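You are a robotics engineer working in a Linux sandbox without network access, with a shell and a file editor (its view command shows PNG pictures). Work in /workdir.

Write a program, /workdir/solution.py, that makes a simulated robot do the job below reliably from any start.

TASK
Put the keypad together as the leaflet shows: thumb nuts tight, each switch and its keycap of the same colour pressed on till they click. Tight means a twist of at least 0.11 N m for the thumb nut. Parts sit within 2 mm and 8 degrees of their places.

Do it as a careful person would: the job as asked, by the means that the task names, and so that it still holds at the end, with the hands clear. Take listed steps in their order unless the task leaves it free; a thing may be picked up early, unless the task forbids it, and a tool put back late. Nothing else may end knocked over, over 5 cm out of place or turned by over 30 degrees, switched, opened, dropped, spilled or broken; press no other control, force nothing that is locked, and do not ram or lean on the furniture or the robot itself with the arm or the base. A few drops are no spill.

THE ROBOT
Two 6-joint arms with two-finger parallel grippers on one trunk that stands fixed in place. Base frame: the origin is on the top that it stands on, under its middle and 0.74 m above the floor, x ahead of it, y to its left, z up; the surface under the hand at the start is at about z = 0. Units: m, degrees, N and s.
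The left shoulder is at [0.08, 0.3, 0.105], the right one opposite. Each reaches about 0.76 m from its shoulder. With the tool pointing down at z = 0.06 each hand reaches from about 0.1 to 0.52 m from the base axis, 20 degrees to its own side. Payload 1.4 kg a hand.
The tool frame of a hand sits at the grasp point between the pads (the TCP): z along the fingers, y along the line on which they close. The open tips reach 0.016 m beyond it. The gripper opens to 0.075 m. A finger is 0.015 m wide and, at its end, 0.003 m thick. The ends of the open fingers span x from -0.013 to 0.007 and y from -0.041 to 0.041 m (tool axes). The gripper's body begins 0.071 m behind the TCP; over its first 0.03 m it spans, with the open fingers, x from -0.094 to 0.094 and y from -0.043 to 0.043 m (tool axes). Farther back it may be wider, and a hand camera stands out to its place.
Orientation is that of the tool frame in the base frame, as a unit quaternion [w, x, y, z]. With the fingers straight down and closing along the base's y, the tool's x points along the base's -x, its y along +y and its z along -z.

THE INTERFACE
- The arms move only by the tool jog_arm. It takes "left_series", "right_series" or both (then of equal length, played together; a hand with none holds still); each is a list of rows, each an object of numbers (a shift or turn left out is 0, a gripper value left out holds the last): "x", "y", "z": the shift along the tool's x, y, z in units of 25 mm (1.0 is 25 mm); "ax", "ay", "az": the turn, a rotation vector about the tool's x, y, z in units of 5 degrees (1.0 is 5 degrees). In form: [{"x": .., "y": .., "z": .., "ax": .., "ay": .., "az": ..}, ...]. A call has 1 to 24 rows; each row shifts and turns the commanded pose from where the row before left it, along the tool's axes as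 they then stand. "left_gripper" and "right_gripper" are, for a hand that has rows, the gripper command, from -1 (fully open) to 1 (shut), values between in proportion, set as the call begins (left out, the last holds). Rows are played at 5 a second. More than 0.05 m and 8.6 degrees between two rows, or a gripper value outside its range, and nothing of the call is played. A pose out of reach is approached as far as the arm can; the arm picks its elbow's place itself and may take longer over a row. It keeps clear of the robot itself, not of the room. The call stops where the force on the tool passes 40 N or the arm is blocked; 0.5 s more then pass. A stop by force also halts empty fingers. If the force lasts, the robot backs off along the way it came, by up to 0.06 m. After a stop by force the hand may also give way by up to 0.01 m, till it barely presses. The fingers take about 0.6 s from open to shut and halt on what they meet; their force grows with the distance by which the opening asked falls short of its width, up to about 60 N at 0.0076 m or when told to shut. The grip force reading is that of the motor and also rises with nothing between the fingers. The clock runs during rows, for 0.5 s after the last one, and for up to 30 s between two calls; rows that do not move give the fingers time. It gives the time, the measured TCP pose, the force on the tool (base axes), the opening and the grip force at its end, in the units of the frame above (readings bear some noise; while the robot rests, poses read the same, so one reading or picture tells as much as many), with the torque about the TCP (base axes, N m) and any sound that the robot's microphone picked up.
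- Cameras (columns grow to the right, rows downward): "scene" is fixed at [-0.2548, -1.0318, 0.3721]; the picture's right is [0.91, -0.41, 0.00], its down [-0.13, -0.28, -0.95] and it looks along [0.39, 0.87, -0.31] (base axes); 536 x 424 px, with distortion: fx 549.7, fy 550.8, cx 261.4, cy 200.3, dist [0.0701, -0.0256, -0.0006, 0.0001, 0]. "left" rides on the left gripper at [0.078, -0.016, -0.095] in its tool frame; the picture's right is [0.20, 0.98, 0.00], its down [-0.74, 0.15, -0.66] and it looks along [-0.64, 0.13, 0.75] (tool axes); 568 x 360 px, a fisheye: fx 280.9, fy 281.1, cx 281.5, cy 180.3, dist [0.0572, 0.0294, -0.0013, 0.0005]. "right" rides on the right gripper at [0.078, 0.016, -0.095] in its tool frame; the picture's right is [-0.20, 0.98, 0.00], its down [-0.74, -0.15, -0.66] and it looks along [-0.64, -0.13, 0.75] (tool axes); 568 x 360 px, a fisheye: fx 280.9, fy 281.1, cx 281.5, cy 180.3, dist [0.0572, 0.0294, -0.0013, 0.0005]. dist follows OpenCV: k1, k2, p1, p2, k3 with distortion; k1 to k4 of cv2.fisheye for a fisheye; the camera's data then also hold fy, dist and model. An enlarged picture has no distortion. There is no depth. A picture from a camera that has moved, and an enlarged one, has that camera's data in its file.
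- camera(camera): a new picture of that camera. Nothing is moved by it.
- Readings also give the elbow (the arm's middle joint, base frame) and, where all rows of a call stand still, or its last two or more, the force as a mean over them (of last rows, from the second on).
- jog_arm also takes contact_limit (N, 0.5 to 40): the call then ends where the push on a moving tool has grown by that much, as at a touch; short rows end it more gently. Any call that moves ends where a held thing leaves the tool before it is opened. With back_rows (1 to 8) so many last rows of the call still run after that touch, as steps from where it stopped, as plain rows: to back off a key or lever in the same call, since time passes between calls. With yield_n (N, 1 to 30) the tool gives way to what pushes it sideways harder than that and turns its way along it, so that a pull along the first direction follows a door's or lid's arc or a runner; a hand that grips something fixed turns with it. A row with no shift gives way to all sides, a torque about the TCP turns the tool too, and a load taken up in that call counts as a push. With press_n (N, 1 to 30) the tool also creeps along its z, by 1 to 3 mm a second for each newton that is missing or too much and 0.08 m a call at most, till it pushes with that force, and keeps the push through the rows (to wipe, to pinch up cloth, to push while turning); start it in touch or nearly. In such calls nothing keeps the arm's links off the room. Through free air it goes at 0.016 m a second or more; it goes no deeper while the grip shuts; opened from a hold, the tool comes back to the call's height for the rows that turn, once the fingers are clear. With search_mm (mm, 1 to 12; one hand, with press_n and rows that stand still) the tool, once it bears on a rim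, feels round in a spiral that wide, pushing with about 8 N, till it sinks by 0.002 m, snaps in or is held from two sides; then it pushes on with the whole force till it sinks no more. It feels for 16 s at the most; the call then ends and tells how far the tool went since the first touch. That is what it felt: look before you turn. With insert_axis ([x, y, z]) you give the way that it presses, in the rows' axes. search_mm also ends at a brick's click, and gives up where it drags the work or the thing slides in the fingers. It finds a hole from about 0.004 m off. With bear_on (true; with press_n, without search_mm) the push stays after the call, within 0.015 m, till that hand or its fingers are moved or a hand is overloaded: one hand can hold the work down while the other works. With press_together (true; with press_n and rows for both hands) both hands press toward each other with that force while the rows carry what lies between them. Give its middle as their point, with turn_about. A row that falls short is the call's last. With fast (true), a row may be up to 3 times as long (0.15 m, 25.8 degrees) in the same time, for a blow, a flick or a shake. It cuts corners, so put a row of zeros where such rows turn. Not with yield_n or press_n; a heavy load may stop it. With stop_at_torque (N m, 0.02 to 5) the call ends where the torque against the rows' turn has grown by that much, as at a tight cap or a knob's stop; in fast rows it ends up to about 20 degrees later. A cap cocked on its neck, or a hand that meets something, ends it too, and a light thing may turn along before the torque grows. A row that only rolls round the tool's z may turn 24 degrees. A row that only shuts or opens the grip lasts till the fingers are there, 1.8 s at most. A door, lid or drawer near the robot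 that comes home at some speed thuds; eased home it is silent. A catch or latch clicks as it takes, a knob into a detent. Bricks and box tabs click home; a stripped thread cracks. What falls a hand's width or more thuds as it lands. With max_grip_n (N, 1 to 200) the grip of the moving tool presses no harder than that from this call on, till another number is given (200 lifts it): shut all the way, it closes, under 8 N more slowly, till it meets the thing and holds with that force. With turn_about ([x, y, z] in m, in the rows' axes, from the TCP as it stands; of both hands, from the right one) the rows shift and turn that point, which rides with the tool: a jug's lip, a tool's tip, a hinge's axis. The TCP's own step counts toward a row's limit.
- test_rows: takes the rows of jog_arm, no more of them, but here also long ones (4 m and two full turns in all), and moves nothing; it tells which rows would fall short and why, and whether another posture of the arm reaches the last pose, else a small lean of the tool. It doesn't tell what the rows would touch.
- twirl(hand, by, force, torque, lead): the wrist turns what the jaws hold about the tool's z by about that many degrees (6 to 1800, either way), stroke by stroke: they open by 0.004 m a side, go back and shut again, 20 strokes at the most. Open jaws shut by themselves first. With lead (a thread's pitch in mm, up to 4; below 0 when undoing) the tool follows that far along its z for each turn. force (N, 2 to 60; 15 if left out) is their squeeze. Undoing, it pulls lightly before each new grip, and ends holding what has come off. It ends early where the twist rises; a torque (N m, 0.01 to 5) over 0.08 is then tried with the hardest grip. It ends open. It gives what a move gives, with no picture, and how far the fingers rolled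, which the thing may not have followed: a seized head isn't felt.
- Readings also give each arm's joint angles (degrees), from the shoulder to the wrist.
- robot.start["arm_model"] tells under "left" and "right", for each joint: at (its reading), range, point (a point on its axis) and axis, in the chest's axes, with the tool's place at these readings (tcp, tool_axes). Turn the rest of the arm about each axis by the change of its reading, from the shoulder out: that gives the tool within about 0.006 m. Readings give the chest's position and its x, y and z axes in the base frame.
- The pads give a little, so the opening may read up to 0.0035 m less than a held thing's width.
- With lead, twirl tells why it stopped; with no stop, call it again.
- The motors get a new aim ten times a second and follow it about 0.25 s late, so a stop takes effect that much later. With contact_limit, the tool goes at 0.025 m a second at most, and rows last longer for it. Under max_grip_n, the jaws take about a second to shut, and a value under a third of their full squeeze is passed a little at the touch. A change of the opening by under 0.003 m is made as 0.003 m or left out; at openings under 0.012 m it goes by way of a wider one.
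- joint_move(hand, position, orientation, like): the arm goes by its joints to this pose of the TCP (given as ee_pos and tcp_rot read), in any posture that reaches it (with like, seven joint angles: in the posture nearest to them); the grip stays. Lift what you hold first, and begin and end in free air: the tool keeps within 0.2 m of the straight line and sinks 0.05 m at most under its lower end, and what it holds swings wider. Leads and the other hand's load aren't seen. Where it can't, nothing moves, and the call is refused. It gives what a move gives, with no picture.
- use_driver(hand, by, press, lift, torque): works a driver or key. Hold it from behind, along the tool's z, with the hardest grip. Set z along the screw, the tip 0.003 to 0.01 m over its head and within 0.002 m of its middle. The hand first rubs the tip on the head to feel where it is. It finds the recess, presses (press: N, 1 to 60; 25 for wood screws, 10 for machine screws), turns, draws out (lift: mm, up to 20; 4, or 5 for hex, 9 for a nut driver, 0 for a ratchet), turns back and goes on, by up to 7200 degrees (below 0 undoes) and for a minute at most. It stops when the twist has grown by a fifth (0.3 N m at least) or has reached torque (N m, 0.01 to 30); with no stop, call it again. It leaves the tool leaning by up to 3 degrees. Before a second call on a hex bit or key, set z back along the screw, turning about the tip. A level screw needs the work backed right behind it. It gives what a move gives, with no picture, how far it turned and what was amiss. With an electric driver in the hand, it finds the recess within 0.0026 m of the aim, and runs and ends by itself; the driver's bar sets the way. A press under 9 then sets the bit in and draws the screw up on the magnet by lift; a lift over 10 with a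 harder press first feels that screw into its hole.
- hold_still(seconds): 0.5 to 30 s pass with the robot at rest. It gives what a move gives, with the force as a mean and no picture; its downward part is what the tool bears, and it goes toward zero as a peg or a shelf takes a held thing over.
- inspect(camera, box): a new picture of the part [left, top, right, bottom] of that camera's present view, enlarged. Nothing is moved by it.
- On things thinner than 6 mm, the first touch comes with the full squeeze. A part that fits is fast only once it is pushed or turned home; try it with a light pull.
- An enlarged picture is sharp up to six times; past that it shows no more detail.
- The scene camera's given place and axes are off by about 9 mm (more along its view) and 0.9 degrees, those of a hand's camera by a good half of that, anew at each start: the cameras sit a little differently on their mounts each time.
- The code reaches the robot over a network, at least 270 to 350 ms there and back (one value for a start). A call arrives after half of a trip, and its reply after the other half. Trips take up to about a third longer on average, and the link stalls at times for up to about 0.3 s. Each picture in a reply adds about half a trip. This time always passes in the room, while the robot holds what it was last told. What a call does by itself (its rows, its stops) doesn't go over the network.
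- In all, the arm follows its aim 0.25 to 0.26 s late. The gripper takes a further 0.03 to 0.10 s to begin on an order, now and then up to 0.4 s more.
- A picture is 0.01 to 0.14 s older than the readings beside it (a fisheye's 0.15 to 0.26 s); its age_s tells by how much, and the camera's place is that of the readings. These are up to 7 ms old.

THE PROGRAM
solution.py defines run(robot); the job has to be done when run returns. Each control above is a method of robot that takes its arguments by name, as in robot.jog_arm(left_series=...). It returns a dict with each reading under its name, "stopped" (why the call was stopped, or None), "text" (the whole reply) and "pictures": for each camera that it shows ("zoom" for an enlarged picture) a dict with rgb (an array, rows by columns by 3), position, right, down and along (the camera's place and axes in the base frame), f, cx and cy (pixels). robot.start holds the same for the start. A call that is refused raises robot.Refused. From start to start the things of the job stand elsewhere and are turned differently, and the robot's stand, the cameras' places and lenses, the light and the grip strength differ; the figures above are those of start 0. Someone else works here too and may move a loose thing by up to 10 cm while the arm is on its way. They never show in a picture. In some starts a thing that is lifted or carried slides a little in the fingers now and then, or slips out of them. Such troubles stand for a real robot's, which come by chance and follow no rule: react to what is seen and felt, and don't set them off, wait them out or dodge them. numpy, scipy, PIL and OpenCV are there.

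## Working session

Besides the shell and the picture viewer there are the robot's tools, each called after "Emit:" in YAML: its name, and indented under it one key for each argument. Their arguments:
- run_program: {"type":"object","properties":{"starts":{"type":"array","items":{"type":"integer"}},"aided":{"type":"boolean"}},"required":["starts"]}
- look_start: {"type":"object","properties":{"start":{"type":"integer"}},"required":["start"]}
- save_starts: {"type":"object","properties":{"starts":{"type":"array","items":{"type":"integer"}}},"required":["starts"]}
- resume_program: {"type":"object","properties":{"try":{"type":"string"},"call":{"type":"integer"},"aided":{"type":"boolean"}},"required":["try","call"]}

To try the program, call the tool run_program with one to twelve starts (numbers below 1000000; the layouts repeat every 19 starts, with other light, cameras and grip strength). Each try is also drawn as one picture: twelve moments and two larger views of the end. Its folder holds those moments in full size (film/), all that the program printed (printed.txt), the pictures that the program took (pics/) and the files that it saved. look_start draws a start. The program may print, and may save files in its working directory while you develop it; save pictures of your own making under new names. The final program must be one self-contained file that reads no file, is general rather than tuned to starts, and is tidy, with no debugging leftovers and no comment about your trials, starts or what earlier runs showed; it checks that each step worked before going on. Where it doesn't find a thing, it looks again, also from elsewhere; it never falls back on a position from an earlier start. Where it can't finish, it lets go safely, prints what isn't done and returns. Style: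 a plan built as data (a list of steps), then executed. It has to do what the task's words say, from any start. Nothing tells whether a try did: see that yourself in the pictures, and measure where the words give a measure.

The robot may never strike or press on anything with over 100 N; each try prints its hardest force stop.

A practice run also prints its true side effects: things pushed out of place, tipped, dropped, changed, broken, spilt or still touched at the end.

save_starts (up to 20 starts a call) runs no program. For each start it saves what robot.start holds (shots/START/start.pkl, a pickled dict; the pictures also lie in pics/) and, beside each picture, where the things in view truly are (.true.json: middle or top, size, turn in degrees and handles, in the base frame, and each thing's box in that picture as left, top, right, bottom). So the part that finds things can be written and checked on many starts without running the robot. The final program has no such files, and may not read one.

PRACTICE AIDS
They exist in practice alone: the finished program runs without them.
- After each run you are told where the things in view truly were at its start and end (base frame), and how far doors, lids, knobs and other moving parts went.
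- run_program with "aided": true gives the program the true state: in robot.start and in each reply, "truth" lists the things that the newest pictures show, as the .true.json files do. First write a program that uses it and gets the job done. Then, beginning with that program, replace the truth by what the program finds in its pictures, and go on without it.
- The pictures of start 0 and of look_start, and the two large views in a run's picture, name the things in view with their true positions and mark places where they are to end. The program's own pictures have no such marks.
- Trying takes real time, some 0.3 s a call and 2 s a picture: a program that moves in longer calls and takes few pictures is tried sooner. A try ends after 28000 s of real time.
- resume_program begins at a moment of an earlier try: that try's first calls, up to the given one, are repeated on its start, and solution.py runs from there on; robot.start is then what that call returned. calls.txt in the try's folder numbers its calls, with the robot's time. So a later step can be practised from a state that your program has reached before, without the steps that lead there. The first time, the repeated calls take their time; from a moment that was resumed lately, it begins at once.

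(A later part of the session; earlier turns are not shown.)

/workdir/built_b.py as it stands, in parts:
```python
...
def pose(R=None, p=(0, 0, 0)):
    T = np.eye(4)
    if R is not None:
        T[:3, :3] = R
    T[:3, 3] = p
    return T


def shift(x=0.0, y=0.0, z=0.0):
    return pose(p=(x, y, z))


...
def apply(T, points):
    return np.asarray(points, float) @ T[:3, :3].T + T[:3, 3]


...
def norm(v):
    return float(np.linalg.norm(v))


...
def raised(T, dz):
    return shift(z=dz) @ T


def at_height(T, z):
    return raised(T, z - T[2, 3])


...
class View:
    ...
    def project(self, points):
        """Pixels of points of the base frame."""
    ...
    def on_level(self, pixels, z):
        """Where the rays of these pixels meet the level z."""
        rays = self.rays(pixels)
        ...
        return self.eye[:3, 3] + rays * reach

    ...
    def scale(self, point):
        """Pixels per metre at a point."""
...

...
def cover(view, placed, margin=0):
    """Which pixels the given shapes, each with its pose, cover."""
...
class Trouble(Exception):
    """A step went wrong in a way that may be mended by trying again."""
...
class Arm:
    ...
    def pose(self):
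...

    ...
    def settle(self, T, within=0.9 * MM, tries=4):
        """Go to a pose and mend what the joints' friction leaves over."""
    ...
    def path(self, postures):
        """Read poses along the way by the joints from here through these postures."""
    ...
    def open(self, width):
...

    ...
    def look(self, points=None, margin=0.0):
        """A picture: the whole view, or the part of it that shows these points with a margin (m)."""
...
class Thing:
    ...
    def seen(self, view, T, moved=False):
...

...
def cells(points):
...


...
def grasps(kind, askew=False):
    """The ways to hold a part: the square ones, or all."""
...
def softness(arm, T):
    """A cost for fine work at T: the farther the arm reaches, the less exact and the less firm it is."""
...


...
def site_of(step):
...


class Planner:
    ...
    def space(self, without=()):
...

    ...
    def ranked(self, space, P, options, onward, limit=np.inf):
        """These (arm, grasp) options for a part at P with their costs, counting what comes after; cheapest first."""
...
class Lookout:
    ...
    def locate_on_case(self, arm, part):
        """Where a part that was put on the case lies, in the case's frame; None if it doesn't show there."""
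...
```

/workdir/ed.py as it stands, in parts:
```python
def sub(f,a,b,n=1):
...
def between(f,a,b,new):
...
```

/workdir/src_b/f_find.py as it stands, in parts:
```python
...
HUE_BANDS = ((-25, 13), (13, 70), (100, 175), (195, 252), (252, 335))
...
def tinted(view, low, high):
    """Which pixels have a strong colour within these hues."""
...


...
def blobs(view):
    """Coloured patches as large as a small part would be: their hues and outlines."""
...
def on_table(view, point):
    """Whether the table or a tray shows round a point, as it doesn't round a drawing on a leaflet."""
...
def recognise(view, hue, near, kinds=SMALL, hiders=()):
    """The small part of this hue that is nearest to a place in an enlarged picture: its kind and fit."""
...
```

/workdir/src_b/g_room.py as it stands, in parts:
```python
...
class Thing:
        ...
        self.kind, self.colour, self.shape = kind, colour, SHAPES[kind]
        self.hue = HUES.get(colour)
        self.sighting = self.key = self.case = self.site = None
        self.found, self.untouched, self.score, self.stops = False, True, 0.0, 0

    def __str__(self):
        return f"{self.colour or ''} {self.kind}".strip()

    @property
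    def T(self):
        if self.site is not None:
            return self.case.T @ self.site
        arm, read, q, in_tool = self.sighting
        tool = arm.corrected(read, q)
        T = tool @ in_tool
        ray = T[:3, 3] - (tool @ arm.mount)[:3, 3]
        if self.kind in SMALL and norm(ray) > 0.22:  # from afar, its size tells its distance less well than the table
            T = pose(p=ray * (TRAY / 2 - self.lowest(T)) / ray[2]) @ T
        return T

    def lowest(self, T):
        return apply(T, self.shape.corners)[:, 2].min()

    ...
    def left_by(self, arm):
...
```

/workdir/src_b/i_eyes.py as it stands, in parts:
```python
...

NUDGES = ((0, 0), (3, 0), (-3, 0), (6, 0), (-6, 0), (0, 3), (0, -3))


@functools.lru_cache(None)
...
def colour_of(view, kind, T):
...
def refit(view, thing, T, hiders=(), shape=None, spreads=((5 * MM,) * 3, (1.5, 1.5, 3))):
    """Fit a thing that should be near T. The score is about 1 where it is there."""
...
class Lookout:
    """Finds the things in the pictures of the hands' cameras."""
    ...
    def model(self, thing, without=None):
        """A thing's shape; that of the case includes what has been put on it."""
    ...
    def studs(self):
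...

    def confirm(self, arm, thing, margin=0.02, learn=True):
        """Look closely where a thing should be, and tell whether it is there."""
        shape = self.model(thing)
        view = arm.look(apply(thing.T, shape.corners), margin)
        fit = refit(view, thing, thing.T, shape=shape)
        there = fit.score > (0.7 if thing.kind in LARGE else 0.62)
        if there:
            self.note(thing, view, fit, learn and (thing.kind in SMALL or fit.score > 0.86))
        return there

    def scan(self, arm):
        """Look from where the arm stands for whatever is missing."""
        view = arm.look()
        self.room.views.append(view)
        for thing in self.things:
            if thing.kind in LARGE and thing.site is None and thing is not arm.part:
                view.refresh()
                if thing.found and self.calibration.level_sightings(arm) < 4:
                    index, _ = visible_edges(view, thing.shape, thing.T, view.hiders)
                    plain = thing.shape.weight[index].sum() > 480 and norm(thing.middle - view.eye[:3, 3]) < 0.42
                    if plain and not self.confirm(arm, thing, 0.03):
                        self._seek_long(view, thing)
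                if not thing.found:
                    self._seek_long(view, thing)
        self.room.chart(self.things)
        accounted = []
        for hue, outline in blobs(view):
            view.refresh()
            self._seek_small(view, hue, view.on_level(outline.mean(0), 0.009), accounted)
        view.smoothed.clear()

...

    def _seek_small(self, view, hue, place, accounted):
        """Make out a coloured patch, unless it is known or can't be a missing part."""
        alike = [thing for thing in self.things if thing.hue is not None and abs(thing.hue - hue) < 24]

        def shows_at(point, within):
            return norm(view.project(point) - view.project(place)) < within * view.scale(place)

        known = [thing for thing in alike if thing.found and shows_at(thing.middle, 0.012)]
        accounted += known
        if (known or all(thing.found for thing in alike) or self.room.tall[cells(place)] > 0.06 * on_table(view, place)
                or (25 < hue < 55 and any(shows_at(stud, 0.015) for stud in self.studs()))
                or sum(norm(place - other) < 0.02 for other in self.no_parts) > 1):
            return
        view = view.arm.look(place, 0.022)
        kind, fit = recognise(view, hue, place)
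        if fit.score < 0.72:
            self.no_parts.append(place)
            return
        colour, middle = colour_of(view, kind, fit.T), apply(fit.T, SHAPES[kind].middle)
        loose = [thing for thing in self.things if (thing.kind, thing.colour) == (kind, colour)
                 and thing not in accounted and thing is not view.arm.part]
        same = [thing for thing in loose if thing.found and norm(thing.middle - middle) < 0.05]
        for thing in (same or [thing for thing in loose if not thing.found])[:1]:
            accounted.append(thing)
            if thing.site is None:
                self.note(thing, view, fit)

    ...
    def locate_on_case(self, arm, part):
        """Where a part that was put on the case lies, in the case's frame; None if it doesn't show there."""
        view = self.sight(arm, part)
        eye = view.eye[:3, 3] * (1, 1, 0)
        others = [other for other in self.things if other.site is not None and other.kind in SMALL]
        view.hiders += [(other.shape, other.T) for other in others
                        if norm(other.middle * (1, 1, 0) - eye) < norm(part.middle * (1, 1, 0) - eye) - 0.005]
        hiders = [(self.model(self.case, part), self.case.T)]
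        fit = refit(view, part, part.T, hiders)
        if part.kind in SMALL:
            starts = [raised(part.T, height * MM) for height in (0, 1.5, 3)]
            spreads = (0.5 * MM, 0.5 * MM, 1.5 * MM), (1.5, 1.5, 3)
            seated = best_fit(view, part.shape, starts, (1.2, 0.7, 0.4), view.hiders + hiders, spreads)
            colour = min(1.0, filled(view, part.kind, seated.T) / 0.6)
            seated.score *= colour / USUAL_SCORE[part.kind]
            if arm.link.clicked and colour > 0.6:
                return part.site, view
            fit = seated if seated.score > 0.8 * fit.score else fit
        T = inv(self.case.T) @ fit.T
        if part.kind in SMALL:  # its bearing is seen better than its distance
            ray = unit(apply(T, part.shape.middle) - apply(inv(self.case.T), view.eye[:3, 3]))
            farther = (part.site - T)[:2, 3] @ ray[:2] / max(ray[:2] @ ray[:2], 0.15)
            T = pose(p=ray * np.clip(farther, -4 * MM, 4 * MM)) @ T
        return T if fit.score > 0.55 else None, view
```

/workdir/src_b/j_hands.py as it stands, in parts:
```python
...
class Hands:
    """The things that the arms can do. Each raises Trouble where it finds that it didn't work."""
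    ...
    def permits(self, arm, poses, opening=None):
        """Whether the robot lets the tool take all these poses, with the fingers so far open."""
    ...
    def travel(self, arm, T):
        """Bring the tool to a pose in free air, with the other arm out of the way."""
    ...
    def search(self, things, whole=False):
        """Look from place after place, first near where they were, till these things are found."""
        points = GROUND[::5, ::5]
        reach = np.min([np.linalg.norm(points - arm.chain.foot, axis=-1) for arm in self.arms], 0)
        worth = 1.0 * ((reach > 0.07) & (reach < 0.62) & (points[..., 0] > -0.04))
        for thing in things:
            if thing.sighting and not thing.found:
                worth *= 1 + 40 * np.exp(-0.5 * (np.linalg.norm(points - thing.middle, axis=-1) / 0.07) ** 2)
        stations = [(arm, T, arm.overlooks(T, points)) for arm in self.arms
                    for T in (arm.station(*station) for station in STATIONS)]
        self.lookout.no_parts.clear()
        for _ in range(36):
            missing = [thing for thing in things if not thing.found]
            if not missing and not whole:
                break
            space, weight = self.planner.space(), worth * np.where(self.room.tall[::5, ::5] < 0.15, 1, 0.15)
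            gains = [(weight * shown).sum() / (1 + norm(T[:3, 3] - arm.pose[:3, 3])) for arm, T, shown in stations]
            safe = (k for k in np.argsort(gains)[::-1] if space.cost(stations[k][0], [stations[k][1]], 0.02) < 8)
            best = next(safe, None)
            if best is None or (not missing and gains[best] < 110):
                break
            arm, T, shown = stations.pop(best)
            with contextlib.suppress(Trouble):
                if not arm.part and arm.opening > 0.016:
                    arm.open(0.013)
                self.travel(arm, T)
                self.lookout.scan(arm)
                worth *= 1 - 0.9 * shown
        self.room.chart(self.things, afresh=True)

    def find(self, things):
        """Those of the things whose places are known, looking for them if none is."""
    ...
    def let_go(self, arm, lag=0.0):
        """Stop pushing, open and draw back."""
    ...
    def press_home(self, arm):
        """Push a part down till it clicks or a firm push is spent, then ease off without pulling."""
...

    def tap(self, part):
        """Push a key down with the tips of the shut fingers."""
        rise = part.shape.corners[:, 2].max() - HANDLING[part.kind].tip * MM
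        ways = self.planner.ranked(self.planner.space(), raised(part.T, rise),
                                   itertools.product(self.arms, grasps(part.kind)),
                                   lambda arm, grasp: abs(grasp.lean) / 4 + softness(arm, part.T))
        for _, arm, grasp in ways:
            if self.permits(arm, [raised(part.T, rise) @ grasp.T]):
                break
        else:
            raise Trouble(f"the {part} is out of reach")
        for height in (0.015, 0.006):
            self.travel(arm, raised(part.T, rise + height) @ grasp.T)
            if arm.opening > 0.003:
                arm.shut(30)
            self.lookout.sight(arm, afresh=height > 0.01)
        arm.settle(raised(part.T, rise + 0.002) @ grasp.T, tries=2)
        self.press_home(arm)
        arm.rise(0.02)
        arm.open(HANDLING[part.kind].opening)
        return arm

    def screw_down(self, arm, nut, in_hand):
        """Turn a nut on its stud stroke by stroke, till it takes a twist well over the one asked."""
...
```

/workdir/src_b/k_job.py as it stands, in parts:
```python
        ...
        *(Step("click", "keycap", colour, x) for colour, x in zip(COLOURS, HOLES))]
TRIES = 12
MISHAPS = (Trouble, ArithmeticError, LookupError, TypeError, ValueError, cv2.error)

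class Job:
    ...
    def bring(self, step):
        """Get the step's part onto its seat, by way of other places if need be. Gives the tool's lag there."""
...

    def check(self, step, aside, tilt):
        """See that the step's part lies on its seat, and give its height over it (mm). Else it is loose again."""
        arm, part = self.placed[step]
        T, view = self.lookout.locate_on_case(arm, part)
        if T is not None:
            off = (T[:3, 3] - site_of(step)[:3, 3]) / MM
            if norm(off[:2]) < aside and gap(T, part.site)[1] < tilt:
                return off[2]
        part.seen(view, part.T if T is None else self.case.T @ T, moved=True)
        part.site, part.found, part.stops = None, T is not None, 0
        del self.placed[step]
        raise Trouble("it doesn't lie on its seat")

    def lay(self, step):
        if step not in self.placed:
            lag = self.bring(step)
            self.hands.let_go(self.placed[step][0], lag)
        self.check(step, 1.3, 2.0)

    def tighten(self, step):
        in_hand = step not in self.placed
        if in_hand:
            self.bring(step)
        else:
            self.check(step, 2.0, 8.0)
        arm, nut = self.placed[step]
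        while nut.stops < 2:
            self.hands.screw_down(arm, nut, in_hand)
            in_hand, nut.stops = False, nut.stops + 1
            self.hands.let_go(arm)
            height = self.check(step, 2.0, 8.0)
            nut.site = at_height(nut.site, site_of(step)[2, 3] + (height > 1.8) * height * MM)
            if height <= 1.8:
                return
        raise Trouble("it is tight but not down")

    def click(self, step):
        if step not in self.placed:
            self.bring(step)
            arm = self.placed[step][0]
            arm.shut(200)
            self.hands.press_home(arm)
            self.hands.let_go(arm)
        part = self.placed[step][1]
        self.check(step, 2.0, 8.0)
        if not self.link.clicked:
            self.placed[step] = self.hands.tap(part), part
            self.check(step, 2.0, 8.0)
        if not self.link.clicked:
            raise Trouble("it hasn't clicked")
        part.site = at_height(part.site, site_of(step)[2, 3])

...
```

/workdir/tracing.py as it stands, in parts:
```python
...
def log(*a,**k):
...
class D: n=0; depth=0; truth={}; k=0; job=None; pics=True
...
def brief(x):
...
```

```bash
cd /workdir && python - <<'P'
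from ed import *
between('src/j_hands.py','    def tap(self, part):','        for height in (0.015, 0.006):','''    def way_to(self, part, rise):
        """An arm and a grasp for the spot so far over a part of the keypad; other ones each time that it is asked."""
        P = raised(part.T, rise)
        ways = self.planner.ranked(self.planner.space(), P, itertools.product(self.arms, grasps(part.kind)),
                                   lambda arm, grasp: abs(grasp.lean) / 4 + softness(arm, part.T))
        for _, arm, grasp in ways:
            if self.permits(arm, [P @ grasp.T]):
                self.planner.failed.append((arm, grasp.on(P)))
                return arm, grasp
        raise Trouble(f"the {part} is out of reach")

    def locate(self, arm, part):
        """Where a part that an arm has put on the case lies, and the view. A lost case is first found again."""
        if not self.case.found or norm(arm.pose[:3, 3] - part.middle) > 0.12:
            self.find([self.case])
            arm, grasp = self.way_to(part, 0.035)
            self.travel(arm, raised(part.T, 0.035) @ grasp.T)
        return self.lookout.locate_on_case(arm, part)

    def tap(self, part):
        """Push a key down with the tips of the shut fingers."""
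        rise = part.shape.corners[:, 2].max() - HANDLING[part.kind].tip * MM
        arm, grasp = self.way_to(part, rise)
''')
sub('src/j_hands.py','''        self.press_home(arm)
        arm.rise(0.02)
''','''        self.press_home(arm)
        part.stops += 1
        if self.link.clicked:
            self.planner.failed.pop()
        arm.rise(0.02)
''')
between('src/k_job.py','    def check(self, step, aside, tilt):','    def lay(','''    def check(self, step, aside, tilt):
        """See that the step's part lies on its seat (mm, degrees) and isn't jammed there. Else it is loose again."""
        arm, part = self.placed[step]
        T, view = self.hands.locate(arm, part)
        jammed = part.stops >= TAPS and not self.link.clicked
        if T is None or jammed or norm((T - site_of(step))[:2, 3]) > aside * MM or gap(T, part.site)[1] > tilt:
            part.seen(view, part.T if T is None else self.case.T @ T, moved=True)
            part.site, part.found, part.stops = None, T is not None, 0
            del self.placed[step]
            raise Trouble("it doesn't lie on its seat")

    def is_down(self, step):
        """Whether a nut that has stopped turning lies on the plate. One that has stopped twice may seem higher."""
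        arm, nut = self.placed[step]
        T, seat = self.hands.locate(arm, nut)[0], site_of(step)[2, 3]
        height = (nut.site if T is None else T)[2, 3]
        down = height - seat < SLACKS[nut.stops - 1] * MM
        nut.site = at_height(nut.site, seat if down else height)
        return down

''')
between('src/k_job.py','    def tighten(self, step):','    def click(','''    def tighten(self, step):
        in_hand = step not in self.placed
        if in_hand:
            self.bring(step)
        arm, nut = self.placed[step]
        if not in_hand and not nut.stops:
            self.check(step, 2.0, 8.0)
        while not (nut.stops and self.is_down(step)):
            if nut.stops == len(SLACKS):
                raise Trouble("it is tight but not down")
            self.hands.screw_down(arm, nut, in_hand)
            in_hand, nut.stops = False, nut.stops + 1
            self.hands.let_go(arm)

''')
sub('src/k_job.py','TRIES = 12\n','TRIES, TAPS = 12, 6\nSLACKS = (2.0, 3.4)\n')
P
sed -n '/    def tap/,/    def screw_down/p' src/j_hands.py; awk 'length>120{print FILENAME": "FNR}' src/*.py; cat > solution.py <<'F'
import sys; sys.path.insert(0,'/workdir')
from tracing import *
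import tracing
# dev: lose the case before some checks, make taps miss, make a nut look high
class K: n=0; taps=0
_loc=Hands.locate
def locate(s,arm,part):
    K.n+=1
    if K.n in (1,2,3,6,13): s.case.found=False; log('FORCED LOSS',brief(s.case.T))
    T,v=_loc(s,arm,part)
    if K.n==3 and T is not None: T=raised(T,0.0025)
    return T,v
Hands.locate=locate
_ph=Hands.press_home
def ph(s,arm):
    if D.job is not None and len(D.job.placed) in (6,12) and K.taps<7*(1+(len(D.job.placed)>6)):
        K.taps+=1; log('FORCED NO PRESS'); return
    _ph(s,arm)
Hands.press_home=ph
def run(robot): tracing.run(robot,14,None)
F
```

```text
    def tap(self, part):
        """Push a key down with the tips of the shut fingers."""
        rise = part.shape.corners[:, 2].max() - HANDLING[part.kind].tip * MM
        arm, grasp = self.way_to(part, rise)
        for height in (0.015, 0.006):
            self.travel(arm, raised(part.T, rise + height) @ grasp.T)
            if arm.opening > 0.003:
                arm.shut(30)
            self.lookout.sight(arm, afresh=height > 0.01)
        arm.settle(raised(part.T, rise + 0.002) @ grasp.T, tries=2)
        self.press_home(arm)
        part.stops += 1
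        if self.link.clicked:
            self.planner.failed.pop()
        arm.rise(0.02)
        arm.open(HANDLING[part.kind].opening)
        return arm

    def screw_down(self, arm, nut, in_hand):
```

Emit:
run_program:
  starts: [46,53,56]

```text
start 46: the program ran to its end; ended at 2010 s after 1362 calls; force stops 0; side effects: none; picture: runs/063_start46/film.png
truly, at the start (base frame, m): keypad case middle [0.395, -0.024, 0.015], turned -17.0 degrees; circuit board middle [0.462, 0.166, 0.013], turned -85.0 degrees; switch plate middle [0.45, -0.32, 0.016], turned -90.0 degrees; thumb nut middle [0.301, 0.263, 0.008], turned -175.0 degrees; thumb nut middle [0.341, -0.427, 0.007], turned -157.0 degrees; red switch middle [0.166, 0.095, 0.008], turned -92.0 degrees; orange switch middle [0.36, -0.188, 0.008], turned 55.0 degrees; yellow switch middle [0.388, -0.131, 0.008], turned 71.0 degrees; green switch middle [0.171, -0.08, 0.008], turned -116.0 degrees; blue switch middle [0.303, 0.127, 0.014], turned -15.0 degrees; purple switch middle [0.276, 0.213, 0.014], turned 20.0 degrees; red keycap middle [0.501, -0.121, 0.006], turned 88.0 degrees; orange keycap middle [0.25, -0.026, 0.006], turned 4.0 degrees; yellow keycap middle [0.318, -0.128, 0.006], turned -37.0 degrees; green keycap middle [0.397, -0.376, 0.012], turned 95.0 degrees; blue keycap middle [0.497, -0.344, 0.009], turned -101.0 degrees
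truly, at the end (base frame, m): keypad case middle [0.381, -0.051, 0.015], turned -41.0 degrees; circuit board middle [0.382, -0.05, 0.014], turned -41.0 degrees; switch plate middle [0.381, -0.051, 0.02], turned -41.0 degrees; thumb nut middle [0.446, -0.108, 0.028], turned -29.0 degrees; thumb nut middle [0.316, 0.005, 0.028], turned 56.0 degrees; red switch middle [0.345, -0.02, 0.025], turned 49.0 degrees; yellow switch middle [0.374, -0.045, 0.025], turned 139.0 degrees; green switch middle [0.388, -0.058, 0.025], turned -131.0 degrees; blue switch middle [0.402, -0.07, 0.025], turned -131.0 degrees; purple switch middle [0.417, -0.083, 0.025], turned -130.0 degrees; red keycap middle [0.345, -0.02, 0.035], turned -132.0 degrees; orange keycap middle [0.359, -0.032, 0.035], turned -131.0 degrees; yellow keycap middle [0.374, -0.045, 0.035], turned 49.0 degrees; green keycap middle [0.397, -0.376, 0.012], turned 95.0 degrees; blue keycap middle [0.497, -0.344, 0.009], turned -101.0 degrees; purple keycap middle [0.231, -0.167, 0.006], turned -37.0 degrees
click the orange switch: it hasn't clicked
click the orange switch: it hasn't clicked
click the orange switch: it hasn't clicked
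click the orange switch: it hasn't clicked
click the orange switch: it hasn't clicked
click the orange switch: it doesn't lie on its seat
click the green switch: the right arm was stopped in row 3 (right hand): the held thing left the tool; the com
click the orange keycap: it hasn't clicked
click the orange keycap: it hasn't clicked
click the orange keycap: it hasn't clicked
click the orange keycap: it hasn't clicked
click the orange keycap: it hasn't clicked
click the orange keycap: it doesn't lie on its seat
undone 0

start 53: the program ran to its end; ended at 3717 s after 2573 calls; force stops 0; side effects: none; picture: runs/063_start53/film.png
truly, at the start (base frame, m): keypad case middle [0.108, 0.077, 0.015], turned 100.0 degrees; circuit board middle [0.402, 0.26, 0.013], turned -90.0 degrees; switch plate middle [0.395, -0.203, 0.016], turned -89.0 degrees; thumb nut middle [0.225, 0.176, 0.012], turned 99.0 degrees; thumb nut middle [0.363, 0.08, 0.006], turned 120.0 degrees; red switch middle [0.453, 0.334, 0.008], turned -114.0 degrees; orange switch middle [0.272, 0.279, 0.014], turned 51.0 degrees; yellow switch middle [0.503, 0.289, 0.008], turned -48.0 degrees; green switch middle [0.26, 0.359, 0.014], turned -144.0 degrees; blue switch middle [0.372, 0.379, 0.007], turned 67.0 degrees; purple switch middle [0.136, 0.23, 0.008], turned 53.0 degrees; red keycap middle [0.434, -0.25, 0.012], turned 9.0 degrees; orange keycap middle [0.338, 0.025, 0.006], turned 83.0 degrees; yellow keycap middle [0.307, -0.39, 0.006], turned 64.0 degrees; green keycap middle [0.218, -0.063, 0.006], turned 163.0 degrees; blue keycap middle [0.113, -0.12, 0.006], turned 92.0 degrees
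truly, at the end (base frame, m): keypad case middle [0.112, 0.078, 0.015], turned 103.0 degrees; switch plate middle [0.112, 0.078, 0.02], turned -77.0 degrees; thumb nut middle [0.131, -0.006, 0.028], turned 58.0 degrees; thumb nut middle [0.093, 0.162, 0.028], turned 88.0 degrees; yellow switch middle [0.114, 0.069, 0.025], turned -169.0 degrees; green switch middle [0.11, 0.087, 0.025], turned 102.0 degrees; blue switch middle [0.106, 0.106, 0.025], turned -168.0 degrees; purple switch middle [0.102, 0.125, 0.025], turned 102.0 degrees; red keycap middle [0.122, 0.032, 0.035], turned -167.0 degrees; orange keycap middle [0.118, 0.05, 0.036], turned 102.0 degrees; yellow keycap middle [0.307, -0.39, 0.006], turned 64.0 degrees; green keycap middle [0.218, -0.063, 0.006], turned 163.0 degrees; blue keycap middle [0.113, -0.12, 0.006], turned 92.0 degrees; purple keycap middle [0.319, -0.111, 0.012], turned -162.0 degrees; cell middle [0.32, -0.54, 0.015], turned -90.0 degrees; rest middle [0.32, -0.54, 0.007], turned -90.0 degrees
click the orange switch: it hasn't clicked
click the orange switch: it hasn't clicked
click the orange switch: it hasn't clicked
click the orange switch: it hasn't clicked
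click the orange switch: it hasn't clicked
click the orange switch: it doesn't lie on its seat
click the orange keycap: it hasn't clicked
click the orange keycap: it hasn't clicked
click the orange keycap: it hasn't clicked
click the orange keycap: it hasn't clicked
click the orange keycap: it hasn't clicked
click the orange keycap: it doesn't lie on its seat
click the orange keycap: the orange keycap isn't where it was
click the orange keycap: the orange keycap isn't to be found
click the orange keycap: the orange keycap isn't to be found
click the orange keycap: the orange keycap isn't to be found
click the orange keycap: the orange keycap isn't to be found
click the orange keycap: the orange keycap isn't to be found
undone 2

start 56: the program ran to its end; ended at 1770 s after 1283 calls; force stops 2, the hardest at 43 N; side effects: none; picture: runs/063_start56/film.png
truly, at the start (base frame, m): keypad case middle [0.34, -0.083, 0.015], turned -90.0 degrees; circuit board middle [0.449, 0.186, 0.013], turned -84.0 degrees; switch plate middle [0.448, -0.323, 0.016], turned -88.0 degrees; thumb nut middle [0.335, 0.103, 0.012], turned 47.0 degrees; thumb nut middle [0.377, -0.421, 0.012], turned -125.0 degrees; red switch middle [0.271, 0.203, 0.014], turned -160.0 degrees; orange switch middle [0.213, 0.01, 0.008], turned -98.0 degrees; yellow switch middle [0.16, -0.078, 0.008], turned 152.0 degrees; green switch middle [0.142, 0.306, 0.008], turned 1.0 degrees; blue switch middle [0.407, -0.001, 0.008], turned 112.0 degrees; purple switch middle [0.256, -0.059, 0.008], turned 89.0 degrees; red keycap middle [0.491, -0.261, 0.01], turned 16.0 degrees; orange keycap middle [0.234, -0.316, 0.011], turned -28.0 degrees; yellow keycap middle [0.392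, -0.289, 0.012], turned -76.0 degrees; green keycap middle [0.267, -0.499, 0.006], turned -93.0 degrees; blue keycap middle [0.455, -0.13, 0.006], turned 29.0 degrees
truly, at the end (base frame, m): keypad case middle [0.341, -0.083, 0.015], turned -91.0 degrees; circuit board middle [0.343, -0.082, 0.014], turned -91.0 degrees; switch plate middle [0.341, -0.083, 0.02], turned 89.0 degrees; thumb nut middle [0.343, 0.003, 0.028], turned 87.0 degrees; thumb nut middle [0.339, -0.169, 0.028], turned -26.0 degrees; red switch middle [0.342, -0.035, 0.025], turned 180.0 degrees; orange switch middle [0.341, -0.054, 0.025], turned -91.0 degrees; yellow switch middle [0.341, -0.073, 0.025], turned 179.0 degrees; green switch middle [0.341, -0.092, 0.025], turned -91.0 degrees; blue switch middle [0.34, -0.111, 0.025], turned 89.0 degrees; purple switch middle [0.34, -0.13, 0.025], turned 89.0 degrees; red keycap middle [0.342, -0.035, 0.035], turned 88.0 degrees; orange keycap middle [0.341, -0.054, 0.035], turned -2.0 degrees; yellow keycap middle [0.341, -0.073, 0.035], turned -1.0 degrees; green keycap middle [0.267, -0.499, 0.006], turned -93.0 degrees; blue keycap middle [0.455, -0.13, 0.006], turned 29.0 degrees
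click the orange switch: it hasn't clicked
click the orange switch: it hasn't clicked
click the orange switch: it hasn't clicked
click the orange switch: it hasn't clicked
click the orange switch: it hasn't clicked
click the orange switch: it doesn't lie on its seat
click the orange keycap: it hasn't clicked
click the orange keycap: it hasn't clicked
click the orange keycap: it hasn't clicked
click the orange keycap: it hasn't clicked
click the orange keycap: it hasn't clicked
click the orange keycap: it doesn't lie on its seat
undone 0
```

```bash
cd /workdir; grep -A22 "PRINT click the orange keycap: it doesn't lie" runs/063_start53/log.txt | grep -v 'note(' | cut -c1-130; sed -n '/^def recognise/,/^def best_fit/p;/^def blobs/,/^def /p' src/f_find.py
```

```text
PRINT click the orange keycap: it doesn't lie on its seat
1515 choose(click the orange keycap) -> [orange keycap L g(270,0,0)]  
1515 approach(L orange keycap g(270,0,0))
  1518 travel(L <118 50 93 h102 t0>) -> None  
  1519 open(L 0.03) -> None F[0.2, 0.2, 0.1] w30.1 tw 0.05 
  1520 refit orange keycap 0.99 n269 d [ 2.3  1.2 -0.5  0.6  0.4 -0.3]
1521 pick(L orange keycap g(270,0,0))
  1523 settle(L <120 51 67 h102 t0> 0.0015 2) -> None [ 0.4  0.5 -0.2  0.1  0.  -0. ] 
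  1524 refit orange keycap 0.69 n273 d [-0.1 -0.   0.1  0.1 -0.1  0.2]
  1525 settle(L <120 51 55 h102 t0> 0.0015 2) -> None [-0.7  0.7  0.8  0.  -0.   0.2] 
  1526 refit orange keycap 0.59 n254 d [-0.  -0.1  0.2  0.  -0.1 -0.4]
  !! pick the orange keycap isn't where it was
PRINT click the orange keycap: the orange keycap isn't where it was
1528 open(L 0.0421) -> None F[-0.4, 1.0, 0.4] w41.8 tw -0.01 
1529 settle(L <120 51 84 h102 t0> 0.006 3) -> None [ 1.   0.1  2.7  0.1  0.5 -0. ] 
  1530 search([orange keycap])
    1531 open(L 0.013) -> None F[-0.1, -0.2, -1.5] w13.3 tw 0.04 
    1534 travel(L <225 14 110 h30 t0>) -> None  
    1534 scan(L)
      = (1, array([-2.7, -0.3,  1.1]))
    1538 travel(L <195 66 150 h120 t0>) -> None  
def blobs(view):
    """Coloured patches as large as a small part would be: their hues and outlines."""
    found = []
    for band in HUE_BANDS:
        mask = tinted(view, *band) & ~cover(view, view.hiders)
        mask = cv2.morphologyEx(np.uint8(mask), cv2.MORPH_CLOSE, np.ones((3, 3), np.uint8))
        for outline in cv2.findContours(mask, cv2.RETR_EXTERNAL, cv2.CHAIN_APPROX_SIMPLE)[0]:
            if len(outline) < 4:
                continue
            outline = cv2.convexHull(outline)[:, 0]
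            centre, sides, _ = cv2.minAreaRect(outline)
            place = view.on_level(np.array(centre), 0.009)
            distance = norm(place - view.eye[:3, 3])
            width, length = np.sort(sides) * distance / view.f[0] / MM
            if view.inside(outline, 6).all() and distance < 0.6 and 9 < length < 36 and width > 4.5:
                patch = cv2.fillConvexPoly(np.zeros_like(mask), outline, 1) & mask
                found.append((float(np.median(colours(view)[0][patch > 0])), outline))
    return found


def on_table(view, point):
def recognise(view, hue, near, kinds=SMALL, hiders=()):
    """The small part of this hue that is nearest to a place in an enlarged picture: its kind and fit."""
    set_tint(view, hue)
    hiders, scale, pixel = hiders or view.hiders, view.scale(near) * MM, view.project(near)
    outlines = [outline for outline in outlines_of(np.uint8(view.cues["tint"]), scale)
                if 40 < cv2.contourArea(outline) / scale ** 2 < 800]
    kinds = [kind for kind in kinds if kind != "nut" or abs(hue - HUES["brass"]) < 22]
    best = None, Fit(np.eye(4))
    if not outlines:
        return best
    outline = min(outlines, key=lambda points: norm(points.mean(0) - pixel))
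    distance = norm(view.on_level(outline.mean(0), near[2]) - view.eye[:3, 3])
    starts = {kind: rough_poses(view, kind, outline, distance, 10) for kind in kinds}
    for rank, kind in itertools.product(range(11), kinds):
        if rank and kind == kinds[0] and best[1].score > 0.95 - 0.015 * rank:
            break
        fit = fit_shape([view], SHAPES[kind], starts[kind][rank], (2, 1, 0.6, 0.3), hiders)
        if fit.score / USUAL_SCORE[kind] > best[1].score:
            off_level = abs(apply(fit.T, SHAPES[kind].middle)[2] - near[2])
            fit.score = likeness(view, kind, fit) / (1 + (off_level / 0.06) ** 3)
            best = max(best, (kind, fit), key=lambda found: found[1].score)
    return best


def hue_of(view, kind, T):
    """The hue that a part shows where it is fitted."""
    hue, saturation, _ = colours(view)
    patch = (coloured_area(view, kind, T) > 0) & ~cover(view, view.hiders)
    chroma = (saturation ** 2 * view.rgb.max(-1))[patch]
    return float(np.median(hue[patch][chroma >= np.median(chroma)])) if patch.any() else np.inf


def best_fit(view, shape, starts, reaches, hiders, spreads=None):
```

```bash
cd /workdir && grep -n 'HUE_BANDS =\|^HUES' -A1 src/f_find.py | cut -c1-160; python - <<'P'
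from ed import *
sub('src/i_eyes.py','''    def confirm(self, arm, thing, margin=0.02, learn=True):
        """Look closely where a thing should be, and tell whether it is there."""
        shape = self.model(thing)
        view = arm.look(apply(thing.T, shape.corners), margin)
        fit = refit(view, thing, thing.T, shape=shape)
''','''    def on_keypad(self, point):
        """Whether a point lies over the case, as high as its top or higher."""
        return self.case.found and np.all(np.abs(apply(inv(self.case.T), point) - 0.04 * Z) < (0.1, 0.026, 0.025))

    def screens(self, view, part):
        """The keypad, as what may hide a part's edges. Keys in front of the part hide its colour too."""
        eye = view.eye[:3, 3] * (1, 1, 0)
        others = [other for other in self.things if other.site is not None and other.kind in SMALL]
        view.hiders += [(other.shape, other.T) for other in others
                        if norm(other.middle * (1, 1, 0) - eye) < norm(part.middle * (1, 1, 0) - eye) - 0.005]
        return [(self.model(self.case, part), self.case.T)]

    def confirm(self, arm, thing, margin=0.02, learn=True):
        """Look closely where a thing should be, and tell whether it is there."""
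        shape = self.model(thing)
        view = arm.look(apply(thing.T, shape.corners), margin)
        hiders = self.screens(view, thing) if thing.kind in SMALL and self.on_keypad(thing.middle) else ()
        fit = refit(view, thing, thing.T, hiders, shape)
''')
between('src/i_eyes.py','''        eye = view.eye[:3, 3] * (1, 1, 0)
        others = [other for other in self.things if other.site is not None and other.kind in SMALL]
        view.hiders += [(other.shape, other.T) for other in others
                        if norm(other.middle * (1, 1, 0) - eye) < norm(part.middle * (1, 1, 0) - eye) - 0.005]
        hiders = [''','        fit = refit(view, part, part.T, hiders)','        hiders = self.screens(view, part)\n')
sub('src/i_eyes.py','self._seek_small(view, hue, view.on_level(outline.mean(0), 0.009), accounted)','self._seek_small(view, hue, outline.mean(0), accounted)')
between('src/i_eyes.py','    def _seek_small(','        colour, middle = colour_of(view, kind, fit.T)','''    def _seek_small(self, view, hue, pixel, accounted):
        """Make out a coloured patch, unless it is known or can't be a missing part. A lost one may be on the keypad."""
        alike = [thing for thing in self.things if thing.hue is not None and abs(thing.hue - hue) < 24]
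        aloft = any(thing.sighting and not thing.found for thing in alike) and self.on_keypad(view.on_level(pixel, KEYS))
        place = view.on_level(pixel, KEYS if aloft else 0.009)

        def shows_at(point, within):
            return norm(view.project(point) - pixel) < within * view.scale(place)

        known = [thing for thing in alike if thing.found and shows_at(thing.middle, 0.012)
                 and not (aloft and thing.site is not None)]
        accounted += known
        if (known or all(thing.found for thing in alike) or self.room.tall[cells(place)] > 0.06 * on_table(view, place)
                or (25 < hue < 55 and not aloft and any(shows_at(stud, 0.015) for stud in self.studs()))
                or sum(norm(place - other) < (0.008 if aloft else 0.02) for other in self.no_parts) > 1):
            return
        view = view.arm.look(place, 0.022)
        kind, fit = recognise(view, hue, place)
        if fit.score < (0.82 if aloft else 0.72):
            self.no_parts.append(place)
            return
''')
sub('src/i_eyes.py','NUDGES = ((0, 0), (3, 0), (-3, 0), (6, 0), (-6, 0), (0, 3), (0, -3))\n','NUDGES = ((0, 0), (3, 0), (-3, 0), (6, 0), (-6, 0), (0, 3), (0, -3))\nKEYS = 0.03\n')
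P
awk 'length>120{print FILENAME": "FNR}' src/*.py; sed -n '/def locate_on_case/,/fit = refit/p' src/i_eyes.py; sed -n '/^def on_table/,/^def /p' src/f_find.py | head -12
```

```text
5:HUES = {"red": 2, "orange": 23, "yellow": 47, "green": 133, "blue": 225, "purple": 277, "brass": 39}
6-USUAL_SCORE = {"case": 0.8, "board": 0.85, "plate": 0.85, "nut": 0.78, "switch": 0.72, "keycap": 0.9}
7:HUE_BANDS = ((-25, 13), (13, 70), (100, 175), (195, 252), (252, 335))
8-
src/i_eyes.py: 165
    def locate_on_case(self, arm, part):
        """Where a part that was put on the case lies, in the case's frame; None if it doesn't show there."""
        view = self.sight(arm, part)
        hiders = self.screens(view, part)
        fit = refit(view, part, part.T, hiders)
def on_table(view, point):
    """Whether the table or a tray shows round a point, as it doesn't round a drawing on a leaflet."""
    pixels = view.project(point + np.c_[circle(50, sides=24), np.zeros(24)] * MM)
    columns, rows = np.int32(pixels).clip(0, view.size - 1).T
    hue, saturation, greenness = (layer[rows, columns] for layer in colours(view))
    return np.mean((abs(greenness - 0.52) < 0.28) | ((abs(hue - 30) < 15) & (abs(saturation - 0.32) < 0.12))) > 0.2


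def coloured_area(view, kind, T):
```

```bash
cd /workdir && python - <<'P'
from ed import *
sub('src/f_find.py','def blobs(view):','def blobs(view, bands):')
sub('src/f_find.py','    for band in HUE_BANDS:\n        mask = tinted(view, *band) & ~cover(view, view.hiders)','    for band in bands:\n        mask = tinted(view, *band) & ~cover(view, view.hiders)')
sub('src/i_eyes.py','''        accounted = []
        for hue, outline in blobs(view):
''','''        accounted, hues = [], [thing.hue for thing in self.things if thing.lost and thing.kind in SMALL]
        for hue, outline in blobs(view, [*HUE_BANDS, *((hue - 11, hue + 11) for hue in hues)]):
''')
sub('src/i_eyes.py','any(thing.sighting and not thing.found for thing in alike)','any(thing.lost for thing in alike)')
sub('src/j_hands.py','if thing.sighting and not thing.found:','if thing.lost:')
sub('src/g_room.py','''    def lowest(self, T):''','''    @property
    def lost(self):
        return self.sighting is not None and not self.found

    def lowest(self, T):''')
P
grep -n 'blobs(' src/*.py; sed -n '/^def tinted/,/^def outlines_of/p' src/f_find.py | head -30; awk 'length>120{print FILENAME": "FNR}' src/*.py
cat > solution.py <<'F'
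import sys; sys.path.insert(0,'/workdir')
from tracing import *
import tracing
# dev: let parts fall on the keypad, or lose them on their seats
done=set()
_feed=Hands.feed
def feed(s,arm,site,inside):
    k=s.things.index(arm.part)
    if k in (4,7,9,12,14) and k not in done:
        done.add(k); P=s.case.T@site
        off={4:(-0.02*np.sign(site[0,3]),0.003),7:(0.009,0.003),9:(-0.028,0.0),12:(0.012,0.003),14:(-0.02,0.002)}[k]
        arm.settle(raised(s.case.T@shift(*off)@site@inv(arm.grip),0.016),0.002,2); arm.open(arm.opening+0.012); log('FORCED DROP',k)
        arm.part.left_by(arm); arm.part.found,arm.part=False,None
        raise Trouble('forced drop')
    return _feed(s,arm,site,inside)
Hands.feed=feed
_ph=Hands.press_home
def ph(s,arm):
    k=len(D.job.placed)
    if k in (8,13) and k not in done: log('FORCED NO PRESS'); return
    _ph(s,arm)
Hands.press_home=ph
_loc=Lookout.locate_on_case
def loc(s,arm,part):
    T,v=_loc(s,arm,part); k=s.things.index(part)
    if k in (8,13) and k not in done: done.add(k); log('FORCED UNSEEN'); T=None
    return T,v
Lookout.locate_on_case=loc
def run(robot): tracing.run(robot,15,None)
F
```

```text
src/f_find.py:36:def blobs(view, bands):
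src/i_eyes.py:130:        for hue, outline in blobs(view, [*HUE_BANDS, *((hue - 11, hue + 11) for hue in hues)]):
def tinted(view, low, high):
    """Which pixels have a strong colour within these hues."""
    hue, saturation, _ = colours(view)
    return (hue > low) & (hue <= high) & (saturation > np.where((hue > 15) & (hue < 70), 0.5, 0.42))


def set_tint(view, hue):
    """Mark the pixels of this hue that are more strongly coloured than the table and the trays."""
    hues, saturation, _ = colours(view)
    low, high = (hue - 19, hue + 19) if hue < 70 else (85, 175) if hue < 185 else HUE_BANDS[3 + (hue > 252)]
    near = (hues > low) & (hues <= high)
    border = np.abs(np.indices(near.shape).T / near.shape - 0.5).T.max(0) > 0.33
    ground = saturation[border & near & (saturation < 0.46)]
    least = np.percentile(ground, 70) + 0.12 if len(ground) > 0.06 * border.sum() else 0
    view.cues["tint"] = np.float32(near & (saturation > np.clip(least, 0.25 if hue > 252 else 0.33, 0.52)))


def blobs(view, bands):
    """Coloured patches as large as a small part would be: their hues and outlines."""
    found = []
    for band in bands:
        mask = tinted(view, *band) & ~cover(view, view.hiders)
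        mask = cv2.morphologyEx(np.uint8(mask), cv2.MORPH_CLOSE, np.ones((3, 3), np.uint8))
        for outline in cv2.findContours(mask, cv2.RETR_EXTERNAL, cv2.CHAIN_APPROX_SIMPLE)[0]:
            if len(outline) < 4:
                continue
            outline = cv2.convexHull(outline)[:, 0]
            centre, sides, _ = cv2.minAreaRect(outline)
            place = view.on_level(np.array(centre), 0.009)
            distance = norm(place - view.eye[:3, 3])
```

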